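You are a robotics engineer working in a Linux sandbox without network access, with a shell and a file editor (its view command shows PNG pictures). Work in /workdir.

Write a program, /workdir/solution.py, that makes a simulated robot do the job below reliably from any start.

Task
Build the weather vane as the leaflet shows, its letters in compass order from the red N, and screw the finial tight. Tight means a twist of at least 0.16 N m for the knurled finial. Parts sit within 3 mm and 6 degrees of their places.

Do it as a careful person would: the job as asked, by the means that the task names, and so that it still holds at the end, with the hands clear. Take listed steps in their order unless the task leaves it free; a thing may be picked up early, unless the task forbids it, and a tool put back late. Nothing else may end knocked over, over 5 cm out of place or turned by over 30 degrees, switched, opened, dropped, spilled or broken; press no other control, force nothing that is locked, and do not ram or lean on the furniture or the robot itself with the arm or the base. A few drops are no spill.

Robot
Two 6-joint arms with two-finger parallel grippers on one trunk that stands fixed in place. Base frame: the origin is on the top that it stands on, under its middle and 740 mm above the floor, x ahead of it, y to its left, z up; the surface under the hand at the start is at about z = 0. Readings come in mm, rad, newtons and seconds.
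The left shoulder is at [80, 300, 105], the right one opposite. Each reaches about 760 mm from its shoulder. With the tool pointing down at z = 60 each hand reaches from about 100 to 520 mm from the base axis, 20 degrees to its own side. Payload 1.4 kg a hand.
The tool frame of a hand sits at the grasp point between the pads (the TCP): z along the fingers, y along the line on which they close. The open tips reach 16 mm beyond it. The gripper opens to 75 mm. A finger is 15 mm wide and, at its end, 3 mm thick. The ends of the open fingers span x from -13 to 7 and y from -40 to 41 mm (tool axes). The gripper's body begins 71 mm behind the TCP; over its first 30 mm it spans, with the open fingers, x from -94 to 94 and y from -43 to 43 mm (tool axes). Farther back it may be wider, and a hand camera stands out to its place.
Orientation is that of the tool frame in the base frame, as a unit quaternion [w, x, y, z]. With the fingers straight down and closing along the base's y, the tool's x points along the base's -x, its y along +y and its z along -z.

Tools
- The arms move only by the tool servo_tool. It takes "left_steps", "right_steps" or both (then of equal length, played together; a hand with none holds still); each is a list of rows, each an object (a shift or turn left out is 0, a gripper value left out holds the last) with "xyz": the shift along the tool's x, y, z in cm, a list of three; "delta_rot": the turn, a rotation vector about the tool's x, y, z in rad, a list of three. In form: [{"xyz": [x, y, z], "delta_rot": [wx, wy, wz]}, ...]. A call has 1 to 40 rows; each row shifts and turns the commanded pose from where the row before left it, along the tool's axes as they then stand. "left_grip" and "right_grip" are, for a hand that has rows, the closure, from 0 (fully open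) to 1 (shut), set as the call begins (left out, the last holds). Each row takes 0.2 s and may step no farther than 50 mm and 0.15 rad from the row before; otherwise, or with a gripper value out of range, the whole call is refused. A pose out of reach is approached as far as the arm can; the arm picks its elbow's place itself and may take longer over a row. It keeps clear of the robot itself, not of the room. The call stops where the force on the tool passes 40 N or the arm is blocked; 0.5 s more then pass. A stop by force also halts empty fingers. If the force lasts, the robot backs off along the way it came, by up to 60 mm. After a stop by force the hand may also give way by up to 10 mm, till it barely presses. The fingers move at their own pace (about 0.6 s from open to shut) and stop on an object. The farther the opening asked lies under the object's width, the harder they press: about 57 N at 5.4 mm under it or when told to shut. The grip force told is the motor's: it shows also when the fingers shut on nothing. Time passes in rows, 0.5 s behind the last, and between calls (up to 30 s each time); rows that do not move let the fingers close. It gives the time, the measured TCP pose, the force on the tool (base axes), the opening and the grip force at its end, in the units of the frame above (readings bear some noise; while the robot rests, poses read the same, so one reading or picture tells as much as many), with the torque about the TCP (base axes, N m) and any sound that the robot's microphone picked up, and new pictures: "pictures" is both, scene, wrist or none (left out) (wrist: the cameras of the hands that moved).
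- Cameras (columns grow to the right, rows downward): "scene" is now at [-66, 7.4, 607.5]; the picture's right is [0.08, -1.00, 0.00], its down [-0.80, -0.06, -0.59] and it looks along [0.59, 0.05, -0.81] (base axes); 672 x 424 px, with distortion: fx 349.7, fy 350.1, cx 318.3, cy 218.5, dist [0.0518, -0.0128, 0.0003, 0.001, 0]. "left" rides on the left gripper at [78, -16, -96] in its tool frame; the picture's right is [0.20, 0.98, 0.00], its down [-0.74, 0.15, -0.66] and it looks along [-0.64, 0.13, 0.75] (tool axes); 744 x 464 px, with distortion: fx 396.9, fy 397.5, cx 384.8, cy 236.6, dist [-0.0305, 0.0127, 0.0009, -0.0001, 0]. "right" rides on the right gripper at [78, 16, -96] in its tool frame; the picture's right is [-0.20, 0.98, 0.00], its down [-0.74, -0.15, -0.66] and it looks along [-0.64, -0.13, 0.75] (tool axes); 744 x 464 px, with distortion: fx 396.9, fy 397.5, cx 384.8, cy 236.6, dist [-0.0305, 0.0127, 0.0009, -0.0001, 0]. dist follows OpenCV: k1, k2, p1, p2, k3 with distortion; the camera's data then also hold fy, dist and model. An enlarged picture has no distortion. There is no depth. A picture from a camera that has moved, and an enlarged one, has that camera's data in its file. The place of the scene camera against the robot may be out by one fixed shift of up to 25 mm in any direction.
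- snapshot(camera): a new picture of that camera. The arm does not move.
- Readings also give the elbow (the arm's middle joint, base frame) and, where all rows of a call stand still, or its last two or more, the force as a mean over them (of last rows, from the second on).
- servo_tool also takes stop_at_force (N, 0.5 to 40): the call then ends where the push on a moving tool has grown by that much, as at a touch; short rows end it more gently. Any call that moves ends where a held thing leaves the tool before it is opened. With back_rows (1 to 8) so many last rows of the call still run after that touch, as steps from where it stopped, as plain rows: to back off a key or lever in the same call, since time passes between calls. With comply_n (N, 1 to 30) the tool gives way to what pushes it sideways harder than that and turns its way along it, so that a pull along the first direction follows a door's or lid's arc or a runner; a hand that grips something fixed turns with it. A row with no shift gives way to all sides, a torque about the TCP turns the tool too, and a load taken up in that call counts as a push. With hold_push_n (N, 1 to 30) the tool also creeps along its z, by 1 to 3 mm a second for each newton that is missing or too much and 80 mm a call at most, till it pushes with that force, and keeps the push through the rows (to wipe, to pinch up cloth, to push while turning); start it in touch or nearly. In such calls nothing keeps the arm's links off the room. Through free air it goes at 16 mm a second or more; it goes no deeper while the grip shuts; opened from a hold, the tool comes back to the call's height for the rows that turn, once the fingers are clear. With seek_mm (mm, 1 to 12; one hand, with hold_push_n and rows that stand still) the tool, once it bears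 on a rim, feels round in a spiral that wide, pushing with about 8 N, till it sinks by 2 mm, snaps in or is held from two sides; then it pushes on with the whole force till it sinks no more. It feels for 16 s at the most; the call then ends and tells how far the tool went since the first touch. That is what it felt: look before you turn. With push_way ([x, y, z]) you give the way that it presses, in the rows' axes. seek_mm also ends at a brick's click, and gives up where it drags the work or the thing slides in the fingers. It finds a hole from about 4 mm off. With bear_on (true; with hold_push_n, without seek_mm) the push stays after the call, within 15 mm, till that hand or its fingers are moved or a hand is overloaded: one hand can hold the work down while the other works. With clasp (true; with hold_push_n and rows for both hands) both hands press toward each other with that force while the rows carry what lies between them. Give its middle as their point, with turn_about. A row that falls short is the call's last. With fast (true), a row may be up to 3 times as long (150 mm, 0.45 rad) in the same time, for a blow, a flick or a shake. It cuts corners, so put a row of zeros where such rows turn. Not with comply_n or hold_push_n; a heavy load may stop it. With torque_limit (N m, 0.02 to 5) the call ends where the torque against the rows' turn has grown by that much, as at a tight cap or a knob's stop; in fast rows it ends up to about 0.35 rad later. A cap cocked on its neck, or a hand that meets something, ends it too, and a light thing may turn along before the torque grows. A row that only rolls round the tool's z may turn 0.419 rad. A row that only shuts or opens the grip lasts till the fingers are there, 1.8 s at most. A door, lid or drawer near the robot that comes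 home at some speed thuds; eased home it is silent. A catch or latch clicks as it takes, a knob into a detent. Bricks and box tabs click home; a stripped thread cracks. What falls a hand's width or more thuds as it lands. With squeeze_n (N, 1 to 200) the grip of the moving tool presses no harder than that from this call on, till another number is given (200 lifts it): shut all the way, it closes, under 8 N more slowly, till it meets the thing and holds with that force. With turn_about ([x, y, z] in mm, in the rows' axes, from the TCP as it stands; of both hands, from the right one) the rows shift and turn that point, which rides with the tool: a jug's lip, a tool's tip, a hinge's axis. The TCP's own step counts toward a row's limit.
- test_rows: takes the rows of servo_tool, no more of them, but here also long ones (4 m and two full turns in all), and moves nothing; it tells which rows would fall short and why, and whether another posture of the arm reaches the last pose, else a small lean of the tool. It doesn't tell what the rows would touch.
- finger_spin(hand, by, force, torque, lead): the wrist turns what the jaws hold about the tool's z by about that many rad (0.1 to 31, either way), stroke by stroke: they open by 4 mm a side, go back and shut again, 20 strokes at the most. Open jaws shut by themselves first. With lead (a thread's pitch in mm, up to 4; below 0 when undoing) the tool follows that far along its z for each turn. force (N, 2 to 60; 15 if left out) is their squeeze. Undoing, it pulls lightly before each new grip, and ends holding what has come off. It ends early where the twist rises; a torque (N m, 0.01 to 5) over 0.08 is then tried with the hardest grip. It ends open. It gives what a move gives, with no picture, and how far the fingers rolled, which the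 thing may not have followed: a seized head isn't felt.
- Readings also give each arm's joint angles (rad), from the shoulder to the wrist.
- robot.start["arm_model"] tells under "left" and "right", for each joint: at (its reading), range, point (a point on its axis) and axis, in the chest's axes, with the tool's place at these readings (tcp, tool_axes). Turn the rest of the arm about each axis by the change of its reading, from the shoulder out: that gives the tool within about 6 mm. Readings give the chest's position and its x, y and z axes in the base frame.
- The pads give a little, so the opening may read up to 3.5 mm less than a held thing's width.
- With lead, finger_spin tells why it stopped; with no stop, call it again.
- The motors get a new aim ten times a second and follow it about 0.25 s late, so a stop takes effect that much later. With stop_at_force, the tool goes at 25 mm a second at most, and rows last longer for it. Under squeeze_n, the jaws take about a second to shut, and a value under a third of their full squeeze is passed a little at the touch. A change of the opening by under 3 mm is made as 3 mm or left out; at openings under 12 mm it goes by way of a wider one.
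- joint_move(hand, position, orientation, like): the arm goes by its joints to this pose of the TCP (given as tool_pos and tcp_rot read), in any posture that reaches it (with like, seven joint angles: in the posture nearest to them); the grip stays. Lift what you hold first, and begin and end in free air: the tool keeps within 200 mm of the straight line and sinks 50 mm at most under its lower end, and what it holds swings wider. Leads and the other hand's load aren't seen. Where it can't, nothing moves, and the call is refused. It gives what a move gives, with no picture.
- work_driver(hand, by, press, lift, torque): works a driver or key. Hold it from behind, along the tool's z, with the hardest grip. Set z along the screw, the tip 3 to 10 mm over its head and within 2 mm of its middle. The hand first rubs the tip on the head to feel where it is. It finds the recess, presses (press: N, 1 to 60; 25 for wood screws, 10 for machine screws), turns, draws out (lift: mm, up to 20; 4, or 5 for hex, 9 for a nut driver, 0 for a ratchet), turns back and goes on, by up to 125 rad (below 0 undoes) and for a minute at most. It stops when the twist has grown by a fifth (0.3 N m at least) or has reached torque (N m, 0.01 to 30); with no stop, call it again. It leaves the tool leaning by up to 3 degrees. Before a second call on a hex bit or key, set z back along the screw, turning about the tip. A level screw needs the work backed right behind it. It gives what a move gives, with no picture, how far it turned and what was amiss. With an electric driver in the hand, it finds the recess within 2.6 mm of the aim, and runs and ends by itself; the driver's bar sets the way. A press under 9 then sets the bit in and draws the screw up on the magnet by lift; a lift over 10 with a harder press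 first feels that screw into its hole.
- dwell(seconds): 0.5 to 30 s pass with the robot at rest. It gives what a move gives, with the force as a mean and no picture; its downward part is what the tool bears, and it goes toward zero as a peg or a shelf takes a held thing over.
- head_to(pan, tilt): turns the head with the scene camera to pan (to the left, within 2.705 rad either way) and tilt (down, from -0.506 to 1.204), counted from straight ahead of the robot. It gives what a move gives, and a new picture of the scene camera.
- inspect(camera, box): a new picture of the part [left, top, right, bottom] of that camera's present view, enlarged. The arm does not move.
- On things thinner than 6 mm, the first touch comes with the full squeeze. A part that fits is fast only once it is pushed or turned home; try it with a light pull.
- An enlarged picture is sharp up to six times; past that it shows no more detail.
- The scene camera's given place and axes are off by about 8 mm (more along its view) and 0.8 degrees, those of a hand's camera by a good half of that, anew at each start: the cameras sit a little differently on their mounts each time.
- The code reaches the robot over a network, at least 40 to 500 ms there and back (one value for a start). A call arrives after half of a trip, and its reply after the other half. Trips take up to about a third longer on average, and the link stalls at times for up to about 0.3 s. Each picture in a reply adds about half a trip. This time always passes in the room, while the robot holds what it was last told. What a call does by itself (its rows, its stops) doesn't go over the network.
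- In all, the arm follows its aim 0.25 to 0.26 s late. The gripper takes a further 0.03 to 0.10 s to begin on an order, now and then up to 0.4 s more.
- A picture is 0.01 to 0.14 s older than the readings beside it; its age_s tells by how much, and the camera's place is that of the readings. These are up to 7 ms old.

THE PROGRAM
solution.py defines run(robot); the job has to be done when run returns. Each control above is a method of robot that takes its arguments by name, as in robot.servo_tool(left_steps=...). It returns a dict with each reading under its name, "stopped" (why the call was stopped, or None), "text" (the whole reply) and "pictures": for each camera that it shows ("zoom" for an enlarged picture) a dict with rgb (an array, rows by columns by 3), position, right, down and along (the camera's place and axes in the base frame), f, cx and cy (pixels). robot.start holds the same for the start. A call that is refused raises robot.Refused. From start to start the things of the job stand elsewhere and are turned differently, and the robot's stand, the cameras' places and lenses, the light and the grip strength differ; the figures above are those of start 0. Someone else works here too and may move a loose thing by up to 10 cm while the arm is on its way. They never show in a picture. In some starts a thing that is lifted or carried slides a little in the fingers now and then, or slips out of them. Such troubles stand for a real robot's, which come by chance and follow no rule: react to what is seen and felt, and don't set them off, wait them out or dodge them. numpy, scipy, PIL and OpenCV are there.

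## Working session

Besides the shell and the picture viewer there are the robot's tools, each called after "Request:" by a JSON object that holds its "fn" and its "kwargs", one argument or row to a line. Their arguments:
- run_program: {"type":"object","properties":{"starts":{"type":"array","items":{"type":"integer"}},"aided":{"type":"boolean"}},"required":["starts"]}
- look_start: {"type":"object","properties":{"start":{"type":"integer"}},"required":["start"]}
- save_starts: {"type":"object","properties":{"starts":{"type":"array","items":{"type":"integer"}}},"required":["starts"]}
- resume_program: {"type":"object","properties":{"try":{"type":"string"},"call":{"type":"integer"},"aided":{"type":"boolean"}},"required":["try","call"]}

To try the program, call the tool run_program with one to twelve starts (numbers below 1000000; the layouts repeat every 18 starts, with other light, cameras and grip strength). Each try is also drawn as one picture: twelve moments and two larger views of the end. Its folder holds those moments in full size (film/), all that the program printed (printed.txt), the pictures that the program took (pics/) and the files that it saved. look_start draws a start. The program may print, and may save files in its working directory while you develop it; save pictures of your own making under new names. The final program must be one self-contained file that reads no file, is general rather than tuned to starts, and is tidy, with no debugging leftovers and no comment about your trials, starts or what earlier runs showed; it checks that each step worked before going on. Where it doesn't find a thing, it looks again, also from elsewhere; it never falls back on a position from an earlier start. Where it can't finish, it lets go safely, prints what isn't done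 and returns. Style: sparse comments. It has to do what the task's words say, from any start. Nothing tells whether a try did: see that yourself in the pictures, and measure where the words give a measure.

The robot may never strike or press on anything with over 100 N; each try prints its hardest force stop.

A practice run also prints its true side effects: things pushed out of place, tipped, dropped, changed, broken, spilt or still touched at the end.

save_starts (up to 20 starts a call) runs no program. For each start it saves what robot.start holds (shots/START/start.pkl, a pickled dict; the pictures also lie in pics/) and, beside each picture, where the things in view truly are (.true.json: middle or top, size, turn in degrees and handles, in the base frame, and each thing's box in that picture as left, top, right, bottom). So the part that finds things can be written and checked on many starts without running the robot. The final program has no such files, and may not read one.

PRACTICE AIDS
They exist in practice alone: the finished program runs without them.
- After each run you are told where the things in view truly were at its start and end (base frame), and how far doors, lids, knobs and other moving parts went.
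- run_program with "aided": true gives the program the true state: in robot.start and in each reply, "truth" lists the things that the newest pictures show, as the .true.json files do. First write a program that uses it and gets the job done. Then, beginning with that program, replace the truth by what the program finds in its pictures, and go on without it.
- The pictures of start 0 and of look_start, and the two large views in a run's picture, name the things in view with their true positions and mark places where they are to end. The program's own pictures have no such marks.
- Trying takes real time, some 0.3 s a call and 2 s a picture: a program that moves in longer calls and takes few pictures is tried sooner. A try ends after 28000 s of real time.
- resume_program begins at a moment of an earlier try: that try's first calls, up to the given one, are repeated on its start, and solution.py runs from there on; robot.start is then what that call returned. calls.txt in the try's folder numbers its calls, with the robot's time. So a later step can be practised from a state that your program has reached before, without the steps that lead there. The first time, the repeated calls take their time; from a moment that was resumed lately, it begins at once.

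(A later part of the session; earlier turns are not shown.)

```bash
cd /workdir && df -h . | tail -1 && ls && wc -l src/* && ls runs | tail -20
```

```text
/dev/vda        252G   18G   64G  23% /
__pycache__
bak
build.sh
dev
pics
runs
shots
solution.py
src
start0
survey
sv
sv2
   176 src/a_kin.py
   119 src/b_solid.py
   169 src/c_parts.py
   195 src/d_hand.py
   267 src/e_fit.py
   289 src/f_rig.py
   350 src/g_find.py
   191 src/h_bench.py
   317 src/i_plan.py
   269 src/j_look.py
   478 src/k_work.py
   264 src/l_build.py
  3084 total
035_start65
036_start65
037_start38
037_start40
037_start41
037_start57
037_start60
037_start63
038_start56
038_start58
038_start62
038_start64
038_start67
038_start83
039_start53
039_start54
039_start59
039_start61
039_start66
039_start85
```

```bash
cd /workdir && cat src/h_bench.py
```

```text
# ---------------------------------------------------------------- what is known about the table

PARK = {hand: vec(1.75 * s, 0.1, 1.15, 1.35, 0, 0) for hand, s in SIDE.items()}
BASES = np.vstack([POLE[:2]] + [beads(BASE[hand] + (0, s * y, 0), BASE[hand] + (0, s * y, z), r)
                                for hand, s in SIDE.items() for y, z, r in ((-70, 1, 48), (0, 110, 56))])
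STANDING_KINDS = HUB3, HUB4, LONG_SLEEVE, BRASS_SLEEVE, LETTER_RACK, CUP_RACK
FAMILIES = [HUB4, LONG_SLEEVE, LONG_SLEEVE], [FISH], [FINIAL, BRASS_SLEEVE, *LETTERS[1:]], LETTERS[:1], [HUB3, CUP, CUP, CUP]
SHIFTING, PLANTED = (2, 2, 0.01, 0.01, 0.01, 0.01), (0.4, 0.4, 0.01, 0.01, 0.01, 0.01)
SEATED, PEGGED = (0.3, 0.3, 0.4, 1, 1, 4), (0.3, 0.3, 0.4, 1, 1, 2)
SOCKET, SAG = pose((SOCKET_R, 0, HUB_HEIGHT)), pose((0.2, 0, 0.4), ry(2.3 * DEG))


class Bench:
    def __init__(self, rig):
        self.rig, self.things, self.foot, self.wall, self.sight = rig, [], Thing(FOOT, pose()), 700.0, None
        self.ghosts = []

    def on(self, host):
        return sorted((t for t in self.things if t.parent is host), key=lambda t: t.T[2, 3])

    def obstacles(self, arm, without=(), alone=False, extra=()):
        """What an arm has to keep clear of; alone takes the other arm to be out of the way."""
        other = self.rig.arms[OTHER[arm.hand]]
        big = [POLE, beads(BASE[other.hand], BASE[other.hand] + 130 * EZ, 25)] + [other.balls()] * (not alone)
        big += [beads(self.foot.T[:3, 3], apply(self.foot.T, MAST_TOP * EZ), 25)] * (not arm.fixes)
        return Obstacles(np.vstack([t.balls() for t in self.things if t not in without and not (t is arm.held and t.parent)] + list(extra)), np.vstack(big), self.wall)

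    def fitted(self):
        return [t for t in self.things if t is not self.foot and self.foot in t.chain()]

    def seat_of(self, kind):
        """Where the next part of a kind sits on the foot, apart from its turn about the mast."""
        if kind not in STACK:
            return pose(SEATS[STACK.index(HUB3 if kind is CUP else HUB4)] * EZ) @ SOCKET
        return pose(SEATS[STACK.index(kind, min(2, len(self.on(self.foot))) * (kind is LONG_SLEEVE))] * EZ)

    def swept(self, kinds, to_come=False):
        """Balls that cover wherever parts of some kinds may swing to on the vane: the fitted ones, or also those to come."""
        kinds = set(kinds) if to_come else set(kinds) & {t.kind for t in self.fitted()}
        rings = {(round(norm(P[:2]) / 7) * 7, round(P[2] / 7) * 7) for kind in kinds for P in apply(self.seat_of(kind), kind.balls[:, :3])}
        return [np.c_[ring(r, z, r // 2 + 3) + self.foot.T[:3, 3], np.full(r // 2 + 3, 6)] for r, z in rings]

    def table_view(self):
        rig = self.rig
        u = np.clip(rig.pixels('scene', np.array([(x, y, 0) for x in (50, 730) for y in (-560, 560)])), 0, rig.size('scene'))
        low, high = u.min(0), u.max(0)
        half = rig.size('scene') / 2 * rig.lenses['scene']['f'] / 1100
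        counts = np.ceil((high - low - 12) / (2 * half - 12)).astype(int)
        return stitch([rig.enlarge('scene', vec(x, y), half) for x, y in zip(*grid(*map(np.linspace, low + half, high - half, counts)))])

    def missing(self, kinds):
        kinds = list(kinds)
        for thing in self.things:
            if thing.kind in kinds:
                kinds.remove(thing.kind)
        return kinds

    def hunt(self, sight):
        for leaning, least in ((False, 0.66), (True, 0.45)):
            for kinds in FAMILIES:
                self.things += sight.hunt(self.missing(kinds), self.things, BASES, leaning, least, self.ghosts)

    def find_foot(self, sight):
        view, foot = sight.view, self.foot
        for seed in sight.seeds(sight.colours['green'] & (sight.table > 0) & ~sight.mask(self.leaflet_balls()), 30, 1):
            foot.T = pose(view.on_level(seed, 12) * (1, 1, 0))
            Fit([sight.silhouettes('green')], [foot], search=25, reaches=WIDE_REACHES, loose={foot: (30, 30, 20, 1.2, 1.2, 1)})
            foot.quality = Fit([view], [foot], reaches=(2.5, 1.5, 1), loose={foot: (9, 9, 9, 1.2, 1.2, 1)}).support()

    def leaflet_balls(self):
        return np.vstack([BASES] + [t.balls() for t in self.things if t.kind is LEAFLET])

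    def survey(self):
        whole = self.rig.enlarge('scene', vec(0, 0), self.rig.size('scene'))
        view = self.table_view()
        keep_survey(whole, view)  #dbg
        self.interpret(whole, view)

    def interpret(self, whole, view):
        """Finds everything on the table, and corrects the scene camera by it."""
        self.things = [self.foot]
        self.find_foot(Sight(view, 760))
        calibrate_scene(view, [self.foot], 45)
        self.wall = find_wall(whole)
        self.sight = Sight(view, self.wall)
        self.things.append(find_leaflet(whole, self.wall))
        self.things += find_racks(self.sight, self.things, BASES, LETTERS)
        self.hunt(self.sight)
        flat = [t for t in self.things if t is self.foot or t.kind in STANDING_KINDS and t.T[2, 2] > 0.999 and t.quality > 0.55]
        pixels = {t: view.project(t.middle()) for t in self.things if t not in flat}
        calibrate_scene(view, flat, 4)
        for thing, u in pixels.items():
            thing.T = shifted(thing.T, view.on_level(u, thing.middle()[2]) - thing.middle())
        for thing in flat:
            thing.T = pose(thing.T[:3, 3] * (1, 1, 0), rz(heading(thing.T[:3, 0])))
        for thing in self.things:
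            thing.checked = thing in flat or thing.kind in LETTERS
        show('survey', [view], self.things)  #dbg

    def review(self):
        """Checks what is known against new pictures, forgets what has gone, and hunts for what is missing."""
        view, foot = self.table_view(), self.foot
        self.sight = sight = Sight(view, self.wall)
        if sight.fill(foot, self.things[1:]) < 0.8 or Fit([view], [foot], reaches=(2, 1.2), others=self.things, loose={foot: SHIFTING}).support() < 0.5:
            self.find_foot(sight)
            foot.T = pose(view.on_level(view.project(foot.T[:3, 3]), 0))
            Fit([view], [foot], reaches=(3, 2, 1.2), others=self.things, loose={foot: SHIFTING})
        close = self.rig.look('scene', apply(foot.T, np.vstack([ring(110, z, 8) for z in (80, 260)])), 10)
        for part in self.on(foot):
            if part.kind in (HUB3, HUB4, FISH):
                self.find_turn(part, [close], PI)
        for thing in [t for t in self.things[2:] if t.parent is None or isinstance(t.parent, Thing) and not t.checked]:
            others = [t for t in self.things if t is not thing and norm(t.middle() - thing.middle()) < 400]
            fit = Fit([close if thing.parent else view], [thing], 4, (2.5, 1.8, 1.2), 200, others=others, loose={thing: (2, 2, 0.5, 1, 1, 2)})
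            shown = fit.seen() > 0.35 * fit.outlines[0].whole
            note('review', thing.kind.name, fit.support(), shown, sight.fill(thing, others))  #dbg
            faults = sum([fit.support() < 0.42, fit.support() < 0.25, sight.fill(thing, others) < 0.25])
            if shown and faults > (thing.parent is not None):
                self.things.remove(thing)
            elif thing.parent:
                thing.checked = True
            elif shown:
                thing.disturbed = False
            fit.undo()
        if sum(t.kind.colour == 'wood' for t in self.things) < 2:
            self.things = [t for t in self.things if t.kind.colour != 'wood']
            self.things += find_racks(sight, self.things, BASES, self.missing(LETTERS))
        for rack in [t for t in self.things if t.kind is LETTER_RACK]:
            self.things += letters_in(sight, rack.T, self.missing(LETTERS))
        self.hunt(sight)
        show('review', [view], self.things)  #dbg

    def plant(self):
        """Measures where the foot stands: a push on the mast may have moved it."""
        foot, found = self.foot, []
        view = self.rig.look('scene', apply(foot.T, ring(68, 8, 12)), 30)
        for search in (0, 30):
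            fit = Fit([view], [foot], search, (3, 2, 1.2, 0.8), 300, others=self.things, loose={foot: SHIFTING})
            found.append((fit.support() * (fit.seen() > 100), foot.T))
            fit.undo()
            if found[-1][0] > 0.7:
                break
        support, T = max(found, key=lambda f: f[0])
        note('plant', [f[0] for f in found], fit.seen(), (T - foot.T)[:2, 3])  #dbg
        if support > 0.55:
            foot.T = T

    def reseat(self):
        """Puts what is on the vane at its seat; a hub that is loaded on one side tips that way."""
        for part, seat in zip(self.on(self.foot), SEATS[:-1]):
            R, load = rz(heading(part.T[:3, 0])), np.zeros(3)
            for rider in self.on(part):
                at = heading(rider.T[:3, 3])
                rider.T = pose(R=rz(at - wrap(at, part.kind.period))) @ SOCKET @ SAG
                load += R @ rider.T[:3, 0]
            part.T = pose(seat * EZ, rot(1.5 * DEG * np.cross(EZ, load) / max(1.0, norm(load))) @ R)

    def mounted(self, part, riders=False):
        """A part of the vane with what bears it, and how far a fit may move each of them."""
        self.reseat()
        bodies = part.chain()
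        bodies += [t for hub in bodies[-2:-1] for t in self.on(hub) if riders and t is not part]
        return bodies, {body: (PLANTED, SEATED, PEGGED)[len(body.chain()) - 1] for body in bodies}

    def find_turn(self, part, views, span):
        """Finds how a part, with what it carries, is turned on the mast; the views may be a little off."""
        self.reseat()
        start, bodies = part.T, [part] + self.on(part)
        fixed = [t for t in [self.foot] + self.fitted() if t not in bodies]
        angles = np.arange(-span, span + 0.01, 0.04)
        scores = np.zeros(len(angles))
        for view in views:
            mm = norm(part.middle() - view.frame.world()[:3, 3]) / view.f
            scale, reach = max(1, round(0.9 / mm)), 2 if view.frame is self.rig.scene else 6
            red = np.log(view.smooth[..., 0] + 8) - np.log(view.smooth[..., 1] + 8) > 0.8
            round_parts = [Outline(view, t, fixed + bodies, 90) for t in fixed if t is self.foot or t.kind in ROUND]
            frame = sum(o.scores(scale, reach) for o in round_parts)
            for k, angle in enumerate(angles):
                part.T = start @ pose(R=rz(angle))
                outlines = [Outline(view, body, fixed + bodies, 90, body is part) for body in bodies]
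                total = frame + sum(o.scores(scale, reach) for o in outlines)
                scores[k] += total.max() - frame.max() - 0.16 * sum(o.weight.sum() for o in outlines)
                for o in [o for o in outlines if o.body.kind.colour == 'red']:
                    u = np.clip(view.project(o.body.balls()[:, :3]), 0, view.size - 1).astype(int)
                    scores[k] += 0.3 * o.weight.sum() * red[u[:, 1], u[:, 0]].mean()
            part.T = start
        best = angles[np.argmax(scores - 0.04 * np.ptp(scores) * abs(angles))]
        part.T = start @ pose(R=rz(best))
        note('turn', part.kind.name, best / DEG, max(scores), np.median(scores))  #dbg
```

```bash
cd /workdir && cat src/k_work.py
```

```text
# ---------------------------------------------------------------- taking and fitting one part

IN_HAND, STANDING, LYING = (1.5, 0.6, 1.5, 2, 3, 2), (2, 2, 0.6, 0.5, 0.5, 4), (2.5, 2.5, 1.5, 4, 4, 4)
LIGHT_GRIP, FIRM_GRIP, TWISTS, PITCH = 15.0, 36.0, (0.25, 0.29, 0.32, 0.32), 1.25
SQUEEZE, DRAW = 30.0, 28.0
WAYS_OUT = (BACK, 0, 0), (BACK, 0, 12), (BACK / 2, 0, 0), (24, 16, 0), (24, -16, 0), (BACK / 2, 0, 25), (0, 0, 30)


def swung(part, degrees):
    """The pose of a held part after a turn between the finger tips."""
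    return turning(rot(degrees * DEG), vec(-2, 0, 10)) @ part.T


class Worker(Observer):
    def find_hub(self, hub, arms):
        """Finds how a hub is turned, which may be any way; gives the views."""
        views = self.views_of(arms, apply(hub.world(), np.vstack([ring(100, z, 8) for z in (0, 65)])), 12)
        self.bench.find_turn(hub, views, PI if self.bench.on(hub) else hub.kind.period / 2)
        return views

    def find_part(self, arm, part, context=None):
        """Measures a hand against a part that it is about to take; a context comes with a hand that has only just arrived."""
        bench, new = self.bench, context is not None
        hub = [t for t in part.chain() if t.kind in WAYS and t.parent]
        if hub and new:
            views = self.find_hub(hub[0], [arm])
        else:
            P = np.vstack([t.balls()[:, :3] for t in [part] + hub] + [apply(arm.frame.T, [(0, 0, 10)])])
            views = self.views_of([arm], P, 22 if new else 11)
        bodies, loose = bench.mounted(part, True) if part.parent else ([part], {part: STANDING if part.T[2, 2] > 0.9999 else LYING})
        tries = [(part.T, search, {**loose, arm.frame: NEW_POSE if search > 3 else NEAR_POSE}) for search in (3.0, 9.0, 20.0)[new:]]
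        if new and loose[part] is LYING:
            tries += [(part.T @ S, 9.0, tries[0][2]) for S in rocked(part.kind, [12])]
        fit = self.best_fit([arm], views, bodies, tries, 0.72 if new else 0.6, context or ())
        doubts = [fit.seen(part, *hub, view=view) > 70 and fit.support(part, *hub, view=view) < least for view, least in zip(views, (0.3, 0.44))]
        if fit.support(part, *hub) < 0.42 or any(doubts):
            fit.undo()
            part.checked = bool(hub)
            raise Trouble(f'the {part.kind.name} is not where it was')
        arm.learn()
        bench.reseat()

    def approach(self, plan, play=PLAY):
        """Brings the open fingers round a part."""
        arm, part, opening = plan.arm, plan.part, plan.width + 2 * play

        def tool(back):
            return backed(part.world() @ plan.symmetry @ plan.grasp, back)

        whole, seen = self.arrive(arm, tool(BACK), -tool(0)[:3, 2], opening)
        context = [(whole, t) for t in seen if t is not part and t.parent is None]
        for attempt in itertools.count():
            self.find_part(arm, part, None if attempt else context)
            miss = (inv(tool(14)) @ arm.frame.T)[:3, 3]
            if attempt and norm(miss[:2]) < 0.9 + 0.4 * attempt + (play - PLAY) / 3:
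                break
            if attempt == 6:
                part.checked = part.parent is not None
                raise Trouble(f'the hand does not line up with the {part.kind.name}')
            Q = ik(arm, np.array([tool(14), tool(0)]))
            if self.bench.obstacles(arm, [part]).of_arm(arm, Q, opening).min() < -2 or arm.margin(Q).min() < 0.02:
                raise Trouble(f'the {part.kind.name} lies otherwise than was thought')
            arm.come(tool(14), tool(0)[:3, 2] * 16)
        note('pick miss', miss)  #dbg
        arm.follow(arm.line(tool(0)), 40)

    def pick(self, plan):
        arm, part = plan.arm, plan.part
        self.approach(plan)
        off = (inv(part.world() @ plan.symmetry @ plan.grasp) @ arm.frame.T)[:3, 3]
        arm.grip(0, SQUEEZE)
        note('width', arm.opening, off)  #dbg
        part.checked = False
        if arm.shut_past(plan.width) or arm.opening > plan.width + 3:
            arm.grip(plan.width + 2 * PLAY)
            raise Trouble(f'the fingers missed the {part.kind.name}')
        lifted = shifted(arm.frame.T, LIFT * EZ)
        sockets = [(t, seat) for t in self.bench.things for seat in RACK_SEATS
                   if t.kind is LETTER_RACK and norm(apply(t.T, seat) - part.T[:3, 3]) < 12]
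        arm.take(part, inv(plan.grasp @ pose(off * (1, 0, 1))), plan.width)
        if sockets:
            self.draw(arm, *sockets[0])
        arm.follow(arm.line(lifted), 45)
        self.find_in_hand([arm])

    def draw(self, arm, rack, seat):
        """Rocks a peg out of its socket; where it binds, the light rack comes along and is set down again."""
        part, flat, t = arm.held, rack.T, np.linspace(0, 1, 61)[:, None]
        home, tool = part.world(), arm.frame.T
        level = pose(home[:3, 3], rz(heading(home[:3, 0])))
        far_end = vec(0, -math.copysign(125, seat[1]), 0)
        hanging = flat @ turning(rx(math.asin(DRAW / (seat - far_end)[1])), far_end)
        for rocking in (3, 4.5, 6):
            swings = Rot.from_rotvec(rocking * DEG * np.sin(2 * PI * t * (5, 3, 2)) * (1, 1, 0.5)).as_matrix()
            arm.follow(ik(arm, level @ pose(DRAW * t * EZ + vec(0, 0, -9) - swings @ vec(0, 0, -9), swings) @ inv(part.T)), 70)
            views = self.views_of([arm], apply(flat, seat + np.vstack([ring(60, z, 8) for z in (-32, 30)])), 5)
            fit = self.best_fit([arm], views, [rack], [(T, 9.0, {rack: (4, 4, 3, 2, 2, 3)}) for T in (flat, hanging)], 1.0)
            stayed = apply(rack.T, seat)[2] < seat[2] + 8 and fit.support(rack) > 0.52
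            note('drawn', rocking, apply(rack.T, seat)[2] - seat[2], fit.support(rack), (rack.T - flat)[:3, 3])  #dbg
            fit.undo()
            if stayed:
                return
            arm.follow(arm.line(tool), 40)
        self.let_go(arm, None, home)
        raise Trouble(f'the {part.kind.name} sticks in its rack')

    def best_fit(self, arms, views, bodies, tries, enough, context=()):
        """Fits bodies till each view agrees well enough; a try is a pose of the first, a search and what may move."""
        part, start, found = bodies[0], bodies[0].T, []
        for part.T, search, loose in tries:
            fit = self.measure(arms, views, bodies, loose, search, context)
            least = min([o.support() for o in fit.outlines if o.body in bodies and o.weight.sum() > max(20, 0.15 * fit.seen(o.body))], default=0)
            worth = fit.support() + fit.support(part) + least + 0.6 * fit.contrast(*bodies) - 0.02 * min(len(found), 3)
            found.append((worth, fit, {frame: frame.T for frame in fit.before}))
            fit.before[part] = start
            fit.undo()
            if least > enough:
                break
        _, fit, poses = max(found, key=lambda f: f[0])
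        for frame, T in poses.items():
            frame.T = T
        return fit

    def find_in_hand(self, arms):
        """Measures how a part sits in the fingers, also if it has slid or swung in them."""
        arm, part = arms[0], arms[0].held
        views = self.views_of(arms, part.balls()[:, :3], 22)
        swings = [EY * a for a in (0, 12, -12, 25, -25, 40, -40, 60, -60)]
        swings += [part.T[:3, 0] * a for a in (15, -15, 35, -35, 60, -60) if arm.width < 7]
        fit = self.best_fit(arms, views, [part], [(swung(part, swing), 10.0, {part: (3, 1, 3, 4, 6, 4)}) for swing in swings], 0.58)
        if fit.support(part) < 0.42:
            fit.undo()
            raise Trouble(f'the {part.kind.name} is not seen in the fingers')
        arm.learn()
        for watcher in arms[1:]:
            watcher.update()

    def watch_post(self, plan, arm):
        """A posture in which the idle arm is out of the way and its camera sees the place where a part engages."""
        worker, site, mouth = plan.arm, plan.site, plan.site.mouth()
        pick, hover = plan.part.world() @ plan.symmetry @ plan.grasp, site.goal(site.entry) @ plan.grasp
        poses = [pick, shifted(pick, 90 * EZ), shifted(hover, 40 * EZ), site.goal(plan.height) @ plan.grasp]
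        poses += [turning(rz(-a), mouth) @ hover for a in np.linspace(0, plan.turn or FIRST_STROKE, 5) if site.way == 'screw']
        work = ik(worker, np.array(poses))
        work = np.vstack([work, np.linspace(work[1], work[2], 6)])
        Q, eyes, cost = self.posts(arm, mouth, (190, 230, 280, 340, 400, 470), (-4, 8, 20, 32, 45))
        centres, radii = arm_balls(arm, Q)
        room = ball_gaps(centres, radii, worker.balls(work)).min(1)
        lines = np.vstack([beads(P, self.rig.scene.world()[:3, 3], 22) for P in (mouth, pick[:3, 3])])
        cost += np.where(room > 30, 30 * np.exp(-abs(room) / 25), np.inf) + 3 * (ball_gaps(centres, radii, lines).min(1) < 0)
        cost += 2 * (unit(mouth - eyes) @ unit(mouth - (hover @ worker.mount.T)[:3, 3])) ** 2
        cost[0] -= 1.0
        blockers = [(BODIES[worker.hand], hover)] + [(f, hover @ pose(s * plan.width / 2 * EY)) for s, f in FINGERS.items()]
        blockers += [(t.solid, t.world()) for t in self.bench.things if t.parent and t is not plan.part and site.way == 'peg' and t is not site.host]
        live = np.argsort(cost)[:min(60, np.isfinite(cost).sum())]
        cost[live] += 8 * self.hidden_share(eyes[live], mouth + np.vstack([ring(6, z, 4) for z in (-6, 1, 8, 16)]), blockers)
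        note('post', arm.hand, len(live), cost[live].min() if len(live) else '')  #dbg
        return Q[live[cost[live].argmin()]] if len(live) else None

    def post_watcher(self, plan):
        """Sends the idle arm to watch, if it can; gives the arms whose cameras see the site."""
        arm = self.arms[OTHER[plan.arm.hand]]
        q = None if arm.held else self.watch_post(plan, arm)
        if q is None:
            self.park(arm)
            return [plan.arm]
        if norm(q - arm.q) > 1e-6:
            self.travel(arm, q)
            self.locate(arm)
            views = self.views_of([arm], plan.site.mouth() + np.vstack([ring(25, z, 4) for z in (-80, 20)]), 15)
            bodies, loose = self.site_bodies(plan.site, views)
            fit = self.best_fit([arm], views, bodies, [(bodies[0].T, search, {**loose, arm.frame: NEW_POSE}) for search in (7.0, 16.0, 28.0)], 0.7)
            if fit.support(view=views[1]) < 0.6 or not arm.plausible():
                fit.undo()
            arm.learn()
        return [plan.arm, arm]

    def site_bodies(self, site, views=None):
        """The things that mark a site, and how far a fit may move them; with views, a hub's turn is looked for anew."""
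        if views and site.way == 'peg':
            self.bench.find_turn(site.host, views, 0.5)
        bodies, loose = self.bench.mounted(site.host)
        return bodies + [t for t in self.bench.on(self.bench.foot)[-3:] if t.kind in ROUND], loose

    def gauge(self, plan, arms, search=3.0, new=False):
        """Measures a held part against its site: how far its leading end is from the seat, and how it is turned."""
        part, site = plan.part, plan.site
        tip = vec(0, 0, -PEG * (site.way == 'peg'))
        if new:
            self.bench.plant()
        views = self.views_of(arms, apply(part.world(), tip) + np.vstack([ring(20, z, 4) for z in (-30, 45)]), 8 + search)
        bodies, loose = self.site_bodies(site, new and views)
        loose[part] = IN_HAND
        wide = {**loose, **{arm.frame: NEW_POSE if new or arm is arms[0] else NEAR_POSE for arm in arms}}
        tries = [(part.T, search, {**loose, arms[0].frame: NEW_POSE if new else NEAR_POSE}), (part.T, 8.0, wide), (part.T, 16.0, wide)]
        tries += [(swung(part, 5 * axis), 10.0, wide) for axis in (EY, -EY, EX, -EX, EZ, -EZ) if new]
        fit = self.best_fit(arms, views, [part] + bodies, tries, 0.68)
        if len(arms) > 1 and fit.seen(part, view=views[2]) > 30 and fit.support(part, view=views[2]) + fit.contrast(part, view=views[2]) < 0.85:
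            fit.undo()
            self.best_fit(arms[:1], views[:2], [part] + bodies, tries[:1], 0.68)
            Fit(views[2:], [part] + bodies + arms[0].fingers, 50, WIDE_REACHES, 150, loose={arms[1].frame: 2 * vec(*NEW_POSE)})
            fit = self.best_fit(arms, views, [part] + bodies, [(part.T, search, wide) for search in (5.0, 10.0)], 0.68)
        if fit.support(part) < 0.42 or fit.support(site.host) < 0.35:
            fit.undo()
            self.bench.plant()
            self.find_in_hand(arms)
            fit = self.measure(arms, views, [part] + bodies, wide, 12.0)
            if fit.support(site.host) < 0.3:
                fit.undo()
                raise Trouble(f'the {site.host.kind.name} is not where it was')
        if not all(watcher.plausible() for watcher in arms[1:]):
            fit.undo()
            return self.gauge(plan, arms[:1], search, new)
        for arm in arms:
            arm.learn()
        off = inv(site.goal()) @ part.world()
        note('off', apply(off, tip) - tip - site.entry * EZ, rotvec(off[:3, :3]) / DEG)  #dbg
        return apply(off, tip) - tip, rotvec(off[:3, :3])

    def engage(self, plan, arms):
        """Lines a held part up over its site and lowers it till it is seen to have entered."""
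        arm, part, site = plan.arm, plan.part, plan.site

        def tool(height):
            T = site.goal(height) @ inv(part.T)
            if reach_cost(arm, [T[None]], 0.01)[0] == np.inf:
                raise Trouble(f'the {part.kind.name} sits badly in the fingers')
            return T

        self.arrive(arm, tool(site.entry + HOVER), EZ)
        depth, enough = (4.5, 2.0) if site.way == 'screw' else (7.0, 3.0)
        for attempt in range(4):
            arm.come(tool(site.entry + 13), -12 * EZ)
            for each in arms if attempt else []:
                self.locate(each)
            self.gauge(plan, arms, 9.0, True)
            for k in range(7):
                arm.come(tool(site.entry + 4.5), -15 * EZ)
                at, turn = self.gauge(plan, arms)
                slack = 1 + 0.12 * k
                if norm(at[:2]) < 0.8 * slack and norm(turn[:2]) < 1.2 * DEG * slack and (site.way != 'peg' or abs(turn[2]) < 2.5 * DEG * slack):
                    break
            if norm(at[:2]) > 2.5:
                continue
            arm.go_on(shifted(arm.frame.T, (site.entry - depth - at[2]) * EZ))
            for shake in (1.1, 1.3, None):
                at, turn = self.gauge(plan, arms, 6.0)
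                if at[2] < site.entry - enough and norm(at[:2]) < 2.0:
                    return at[2]
                if not shake or norm(at[:2]) > 3.0:
                    break
                arm.shake_to(tool(site.entry - depth), shake)
        raise Trouble(f'the {part.kind.name} does not go in')

    def let_go(self, arm, host, T):
        part, width = arm.held, arm.width
        part.T, part.parent, arm.held = T, host, None
        arm.grip(width + 2 * PLAY)
        self.back_off(arm)

    def back_off(self, arm):
        """Draws a hand out along its fingers, or aslant or upward where that is freer."""
        T, obstacles, options = arm.frame.T, self.bench.obstacles(arm), []
        for k, (back, aside, up) in enumerate(WAYS_OUT):
            Q = arm.line(shifted(T @ pose((aside, 0, -back)), up * EZ))
            gap = obstacles.of_arm(arm, np.vstack([arm.q, Q]), arm.opening).clip(None, 6)
            dip = max(0.0, min(gap[0], 0.5) - gap.min())
            options.append((gap[1:].mean() - 3 * dip - 0.4 * k - 50 * (arm.margin(Q).min() < 0), Q))
        note('back', [o[0] for o in options])  #dbg
        arm.follow(max(options, key=lambda option: option[0])[1], 70)

    def lower(self, plan, arms, height):
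        """Takes a part that has entered down in growing steps, and rocks it on where it binds."""
        arm, part, site = plan.arm, plan.part, plan.site
        step, stalls, aim = 9.0, 0, heading(site.goal()[:3, 0])
        while height > plan.height + 1:
            goal = max(plan.height - 1.2, height - step)
            if site.way == 'slide':
                site.seat = pose(site.seat[:3, 3], rz(heading(part.world()[:3, 0]) - heading(site.host.world()[:3, 0])))
            T = site.goal(goal) @ inv(part.T)
            if site.way == 'peg':
                T = turning(rz(aim - heading(site.goal()[:3, 0])), self.bench.foot.T[:3, 3]) @ T
            if step < 9:
                arm.shake_to(T, 1.2)
            else:
                arm.follow(arm.line(T), 40)
            before = height
            *beside, height = self.gauge(plan, arms, 5.0)[0]
            if norm(beside) > 7:
                raise Trouble(f'the {part.kind.name} went down beside its place')
            if height < goal + 3.5:
                height, step = min(height, goal + 1.2), min(50, 2.2 * step)
            elif stalls < 4:
                note('STALL', height, goal)  #dbg
                step, stalls = 6.0, stalls + (height > before - 3)
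            elif height > 4:
                raise Trouble(f'the {part.kind.name} binds on its way down')
            else:
                return

    def start_thread(self, plan, arms):
        """Gives the finial its first turn, and takes that back unless it is then seen to be on the mast; gives its height."""
        self.twist(plan.arm, FIRST_STROKE, 1.5)
        try:
            *beside, height = self.gauge(plan, arms, 6.0, True)[0]
            if norm(beside) > 3.5 or height > plan.site.entry - 1.2:
                raise Trouble('the finial has not taken the thread')
        except Trouble:
            self.twist(plan.arm, -FIRST_STROKE, -4.0)
            raise
        return height

    def place(self, plan, arms):
        arm, part, site = plan.arm, plan.part, plan.site
        height = self.engage(plan, arms)
        if site.way == 'screw':
            seat = pose(self.start_thread(plan, arms) * EZ) @ site.seat
        else:
            self.lower(plan, arms, height)
            seat = site.seat @ SAG if site.way == 'peg' else site.seat
        self.let_go(arm, site.host, seat)
        part.checked = False
        self.check_seat(part, arms)

    def check_seat(self, part, arms):
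        """Measures a part that was let go of on the vane; one that isn't there is forgotten."""
        views = self.views_of(arms, part.balls()[:, :3], 20)
        seat = part.T  #dbg
        if part.kind in (HUB3, HUB4, FISH):
            self.bench.find_turn(part, views, PI if part.kind is FISH else part.kind.period / 2)
        elif part.parent.kind in WAYS:
            self.bench.find_turn(part.parent, views, 0.7)
        bodies, loose = self.bench.mounted(part)
        loose[part] = (0.4, 0.4, 6, 2, 2, 4)
        fit = self.measure(arms, views, bodies, loose, 7.0)
        note('seated', part.kind.name, fit.support(part), (inv(seat) @ part.T)[:3, 3], rotvec((inv(seat) @ part.T)[:3, :3]) / DEG)  #dbg
        if fit.support(part) < 0.4:
            raise Trouble(f'the {part.kind.name} is not seen on the vane')
        part.checked = True
        self.bench.reseat()

    def lay(self, plan):
        """Puts a held part down on the table, as it is thought to sit in the fingers if it can't be seen there."""
        arm, part, site = plan.arm, plan.part, plan.site
        self.arrive(arm, site.goal(site.entry + HOVER) @ inv(part.T), EZ)
        planned = part.T
        try:
            self.find_in_hand([arm])
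        except Trouble:
            if arm.shut_past(arm.width):
                raise
        T = site.goal(0.3) @ inv(part.T)
        if apart(planned, part.T)[1] > 0.15 and self.bench.obstacles(arm).of_arm(arm, ik(arm, T[None]), arm.opening)[0] < 0 or reach_cost(arm, [T[None]], 0.01)[0] == np.inf:
            T = site.goal(0.3) @ inv(planned)
            T = shifted(T, (0.3 - apply(T @ part.T, part.solid.points)[:, 2].min()).clip(0) * EZ)
        arm.come(T, -25 * EZ)
        self.let_go(arm, None, site.seat)
        views = self.views_of([arm], part.balls()[:, :3], 20)
        part.disturbed = True
        part.checked = self.measure([arm], views, [part], {part: STANDING if part.T[2, 2] > 0.9999 else LYING}, 9.0).support(part) > 0.55
        arm.learn()

    def shove(self, plan):
        """Slides a part over the table with the finger tips; where it has got to is looked at afterwards."""
        arm, part = plan.arm, plan.part
        self.approach(plan)
        part.T, part.checked, part.disturbed = plan.rest, False, True
        arm.follow(arm.line(shifted(arm.frame.T, plan.shove)), 40)
        self.back_off(arm)

    def twist(self, arm, turn, sink=0.0, speed=90.0):
        """Swings a hand clockwise about the mast."""
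        axis, T = self.bench.foot.T[:3, 3], arm.frame.T
        steps = np.linspace(0, 1, int(abs(turn) / 0.05) + 2)[1:]
        arm.follow(ik(arm, np.array([shifted(turning(rz(-turn * t), axis) @ T, -sink * t * EZ) for t in steps])), speed)

    def sweep(self, hub, plan):
        """Turns a hub on the mast by leading it between open fingers."""
        arm, idle = plan.arm, self.arms[OTHER[plan.arm.hand]]
        if self.bench.obstacles(idle, extra=self.bench.swept([CUP, *LETTERS])).of_arm(idle, idle.q[None], idle.opening)[0] < 15:
            self.park(idle)
        self.approach(plan, LEAD_PLAY)
        slack = math.copysign(LEAD_PLAY / norm((arm.frame.T - hub.world())[:2, 3]), plan.turn)
        start = hub.T  #dbg
        hub.T = hub.T @ pose(R=rz(plan.turn))
        self.twist(arm, -plan.turn - slack / 2, speed=55.0)
        self.back_off(arm)
        self.locate(arm)
        views = self.find_hub(hub, [arm])
        bodies, loose = self.bench.mounted(hub, True)
        fit = self.measure([arm], views, bodies, {**loose, arm.frame: NEW_POSE}, 9.0)
        note('swept', plan.turn / DEG, rotvec((inv(start) @ hub.T)[:3, :3]) / DEG, fit.support(hub, *self.bench.on(hub)))  #dbg
        if fit.support(hub, *self.bench.on(hub)) < 0.42:
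            fit.undo()
            raise Trouble(f'the {hub.kind.name} is not seen after its turn')
        arm.learn()
        self.bench.reseat()

    def gauge_finial(self, finial, arms):
        """Measures how far the finial stands above its seat."""
        bench = self.bench
        bench.plant()
        bodies = [finial, bench.on(bench.foot)[-3], bench.foot]
        views = self.views_of(arms, apply(finial.world(), np.vstack([ring(18, z, 4) for z in (-65, 42)])), 10)
        loose = {bench.foot: PLANTED, finial: (0.2, 0.2, 2, 0.5, 0.5, 0.1)}
        wide = {**loose, **{arm.frame: NEW_POSE for arm in arms}}
        fit = self.best_fit(arms, views, bodies, [(finial.T, 5.0, loose), (finial.T, 10.0, wide), (finial.T, 24.0, wide)], 0.55)
        if fit.support(finial) < 0.42 or finial.T[2, 3] < SEATS[-1] - 1.5:
            fit.undo()
            finial.checked = False
            raise Trouble('the finial is not seen on the mast')
        for arm, view in zip(arms, views[1:]):
            if fit.support(finial, view=view) > 0.42 and (arm is arms[0] or arm.plausible()):
                arm.learn()
            arm.update()
        finial.T = pose(finial.T[2, 3] * EZ, rz(heading(finial.T[:3, 0])))
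        note('finial', finial.T[2, 3] - SEATS[-1], bench.foot.T[:3, 3])  #dbg
        return finial.T[2, 3] - SEATS[-1]

    def screw(self, finial):
        """Turns the finial down stroke by stroke, till firm strokes at its seat stop on the twist or take it no farther."""
        plan = plan_strokes(self.bench, finial)
        if plan.cost == np.inf:
            raise Trouble('no hand can turn the finial')
        note('STROKES', plan.arm.hand, plan.cost, plan.turn / DEG, plan.start / DEG)  #dbg
        arm, turn, sink = plan.arm, plan.turn, PITCH * plan.turn / (2 * PI)
        finial.T = pose(finial.T[2, 3] * EZ, rz(plan.start))
        plan.site, arm.width = Site(self.bench.foot, pose(SEATS[-1] * EZ, rz(plan.start)), 6.0, 'screw'), plan.width

        def arc(end, down=0.0):
            start = -heading((inv(finial.world()) @ arm.frame.T @ inv(plan.grasp))[:3, 0] @ rz(-turn / 2)) + turn / 2
            t = np.linspace(0, 1, int(abs(end - start) / 0.05) + 2)
            return ik(arm, finial.world() @ pose(-down * t[:, None] * EZ, rz(-start - (end - start) * t)) @ plan.grasp)

        arms = self.post_watcher(plan)
        self.approach(plan)
        for k in (1, 2, 3):
            arm.follow(arc(turn * k / 3), 90, learn=0.5)
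            height = self.gauge_finial(finial, arms)
        low, idle, checks, stop = height, 0, 0, ''
        while idle < 12 and checks < len(TWISTS):
            arm.follow(arc(0), 210)
            height = self.gauge_finial(finial, arms)
            low, idle = (height, 0) if height < low - 0.25 else (low, idle)
            if height < 1.2 or height < 2.2 and (idle > 3 or 'torque' in stop):
                stop = self.stroke(arm, arc, min(turn, 0.6) if checks else turn, 0.5, FIRM_GRIP, TWISTS[checks])
                checks, idle = checks + ('torque' in stop or not stop and idle > (1 if height < 0.5 else 4)), idle + 1
                continue
            for _ in range(int(np.clip((height - 0.7) / sink, 1, 4))):
                idle += 1
                stop = self.stroke(arm, arc, turn, sink + (1.5 if idle > 5 and height > 6 else 0.5), LIGHT_GRIP, TWISTS[0])
                if stop:
                    break
                finial.T = shifted(finial.T, -sink * EZ)
        arm.follow(arc(0), 210)
        height = self.gauge_finial(finial, arms)
        self.back_off(arm)
        if checks < len(TWISTS) or height > 1.0:
            raise Trouble(f'the finial stays {height:.1f} mm above its seat')

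    def stroke(self, arm, arc, turn, down, squeeze, twist):
        """Grips the finial, swings it round and lets go; tells what, if anything, stopped the swing."""
        if apart(arm.frame.T, fk(arm, arc(0)[-1]))[1] > 0.2:
            arm.follow(arc(0), 210)
        arm.grip(0, squeeze)
        note('gripped', arm.opening, self.rig.reply[arm.hand + '_wrist_torque'], self.rig.reply[arm.hand + '_ft_force'])  #dbg
        if abs(arm.opening - arm.width + 1) > 2:
            arm.grip(arm.width + 2 * PLAY)
            raise Trouble('the fingers missed the finial')
        try:
            arm.follow(arc(turn, down), 160 if squeeze == LIGHT_GRIP else 100, torque_limit=twist)
        except Stopped as stop:
            return str(stop)
        note('stroke', squeeze, self.rig.reply[arm.hand + '_wrist_torque'], self.rig.reply[arm.hand + '_ft_force'], (arm.order - arm.read) * 1000, self.rig.reply.get('sound'))  #dbg
        arm.grip(arm.width + 2 * PLAY)
        return ''
```

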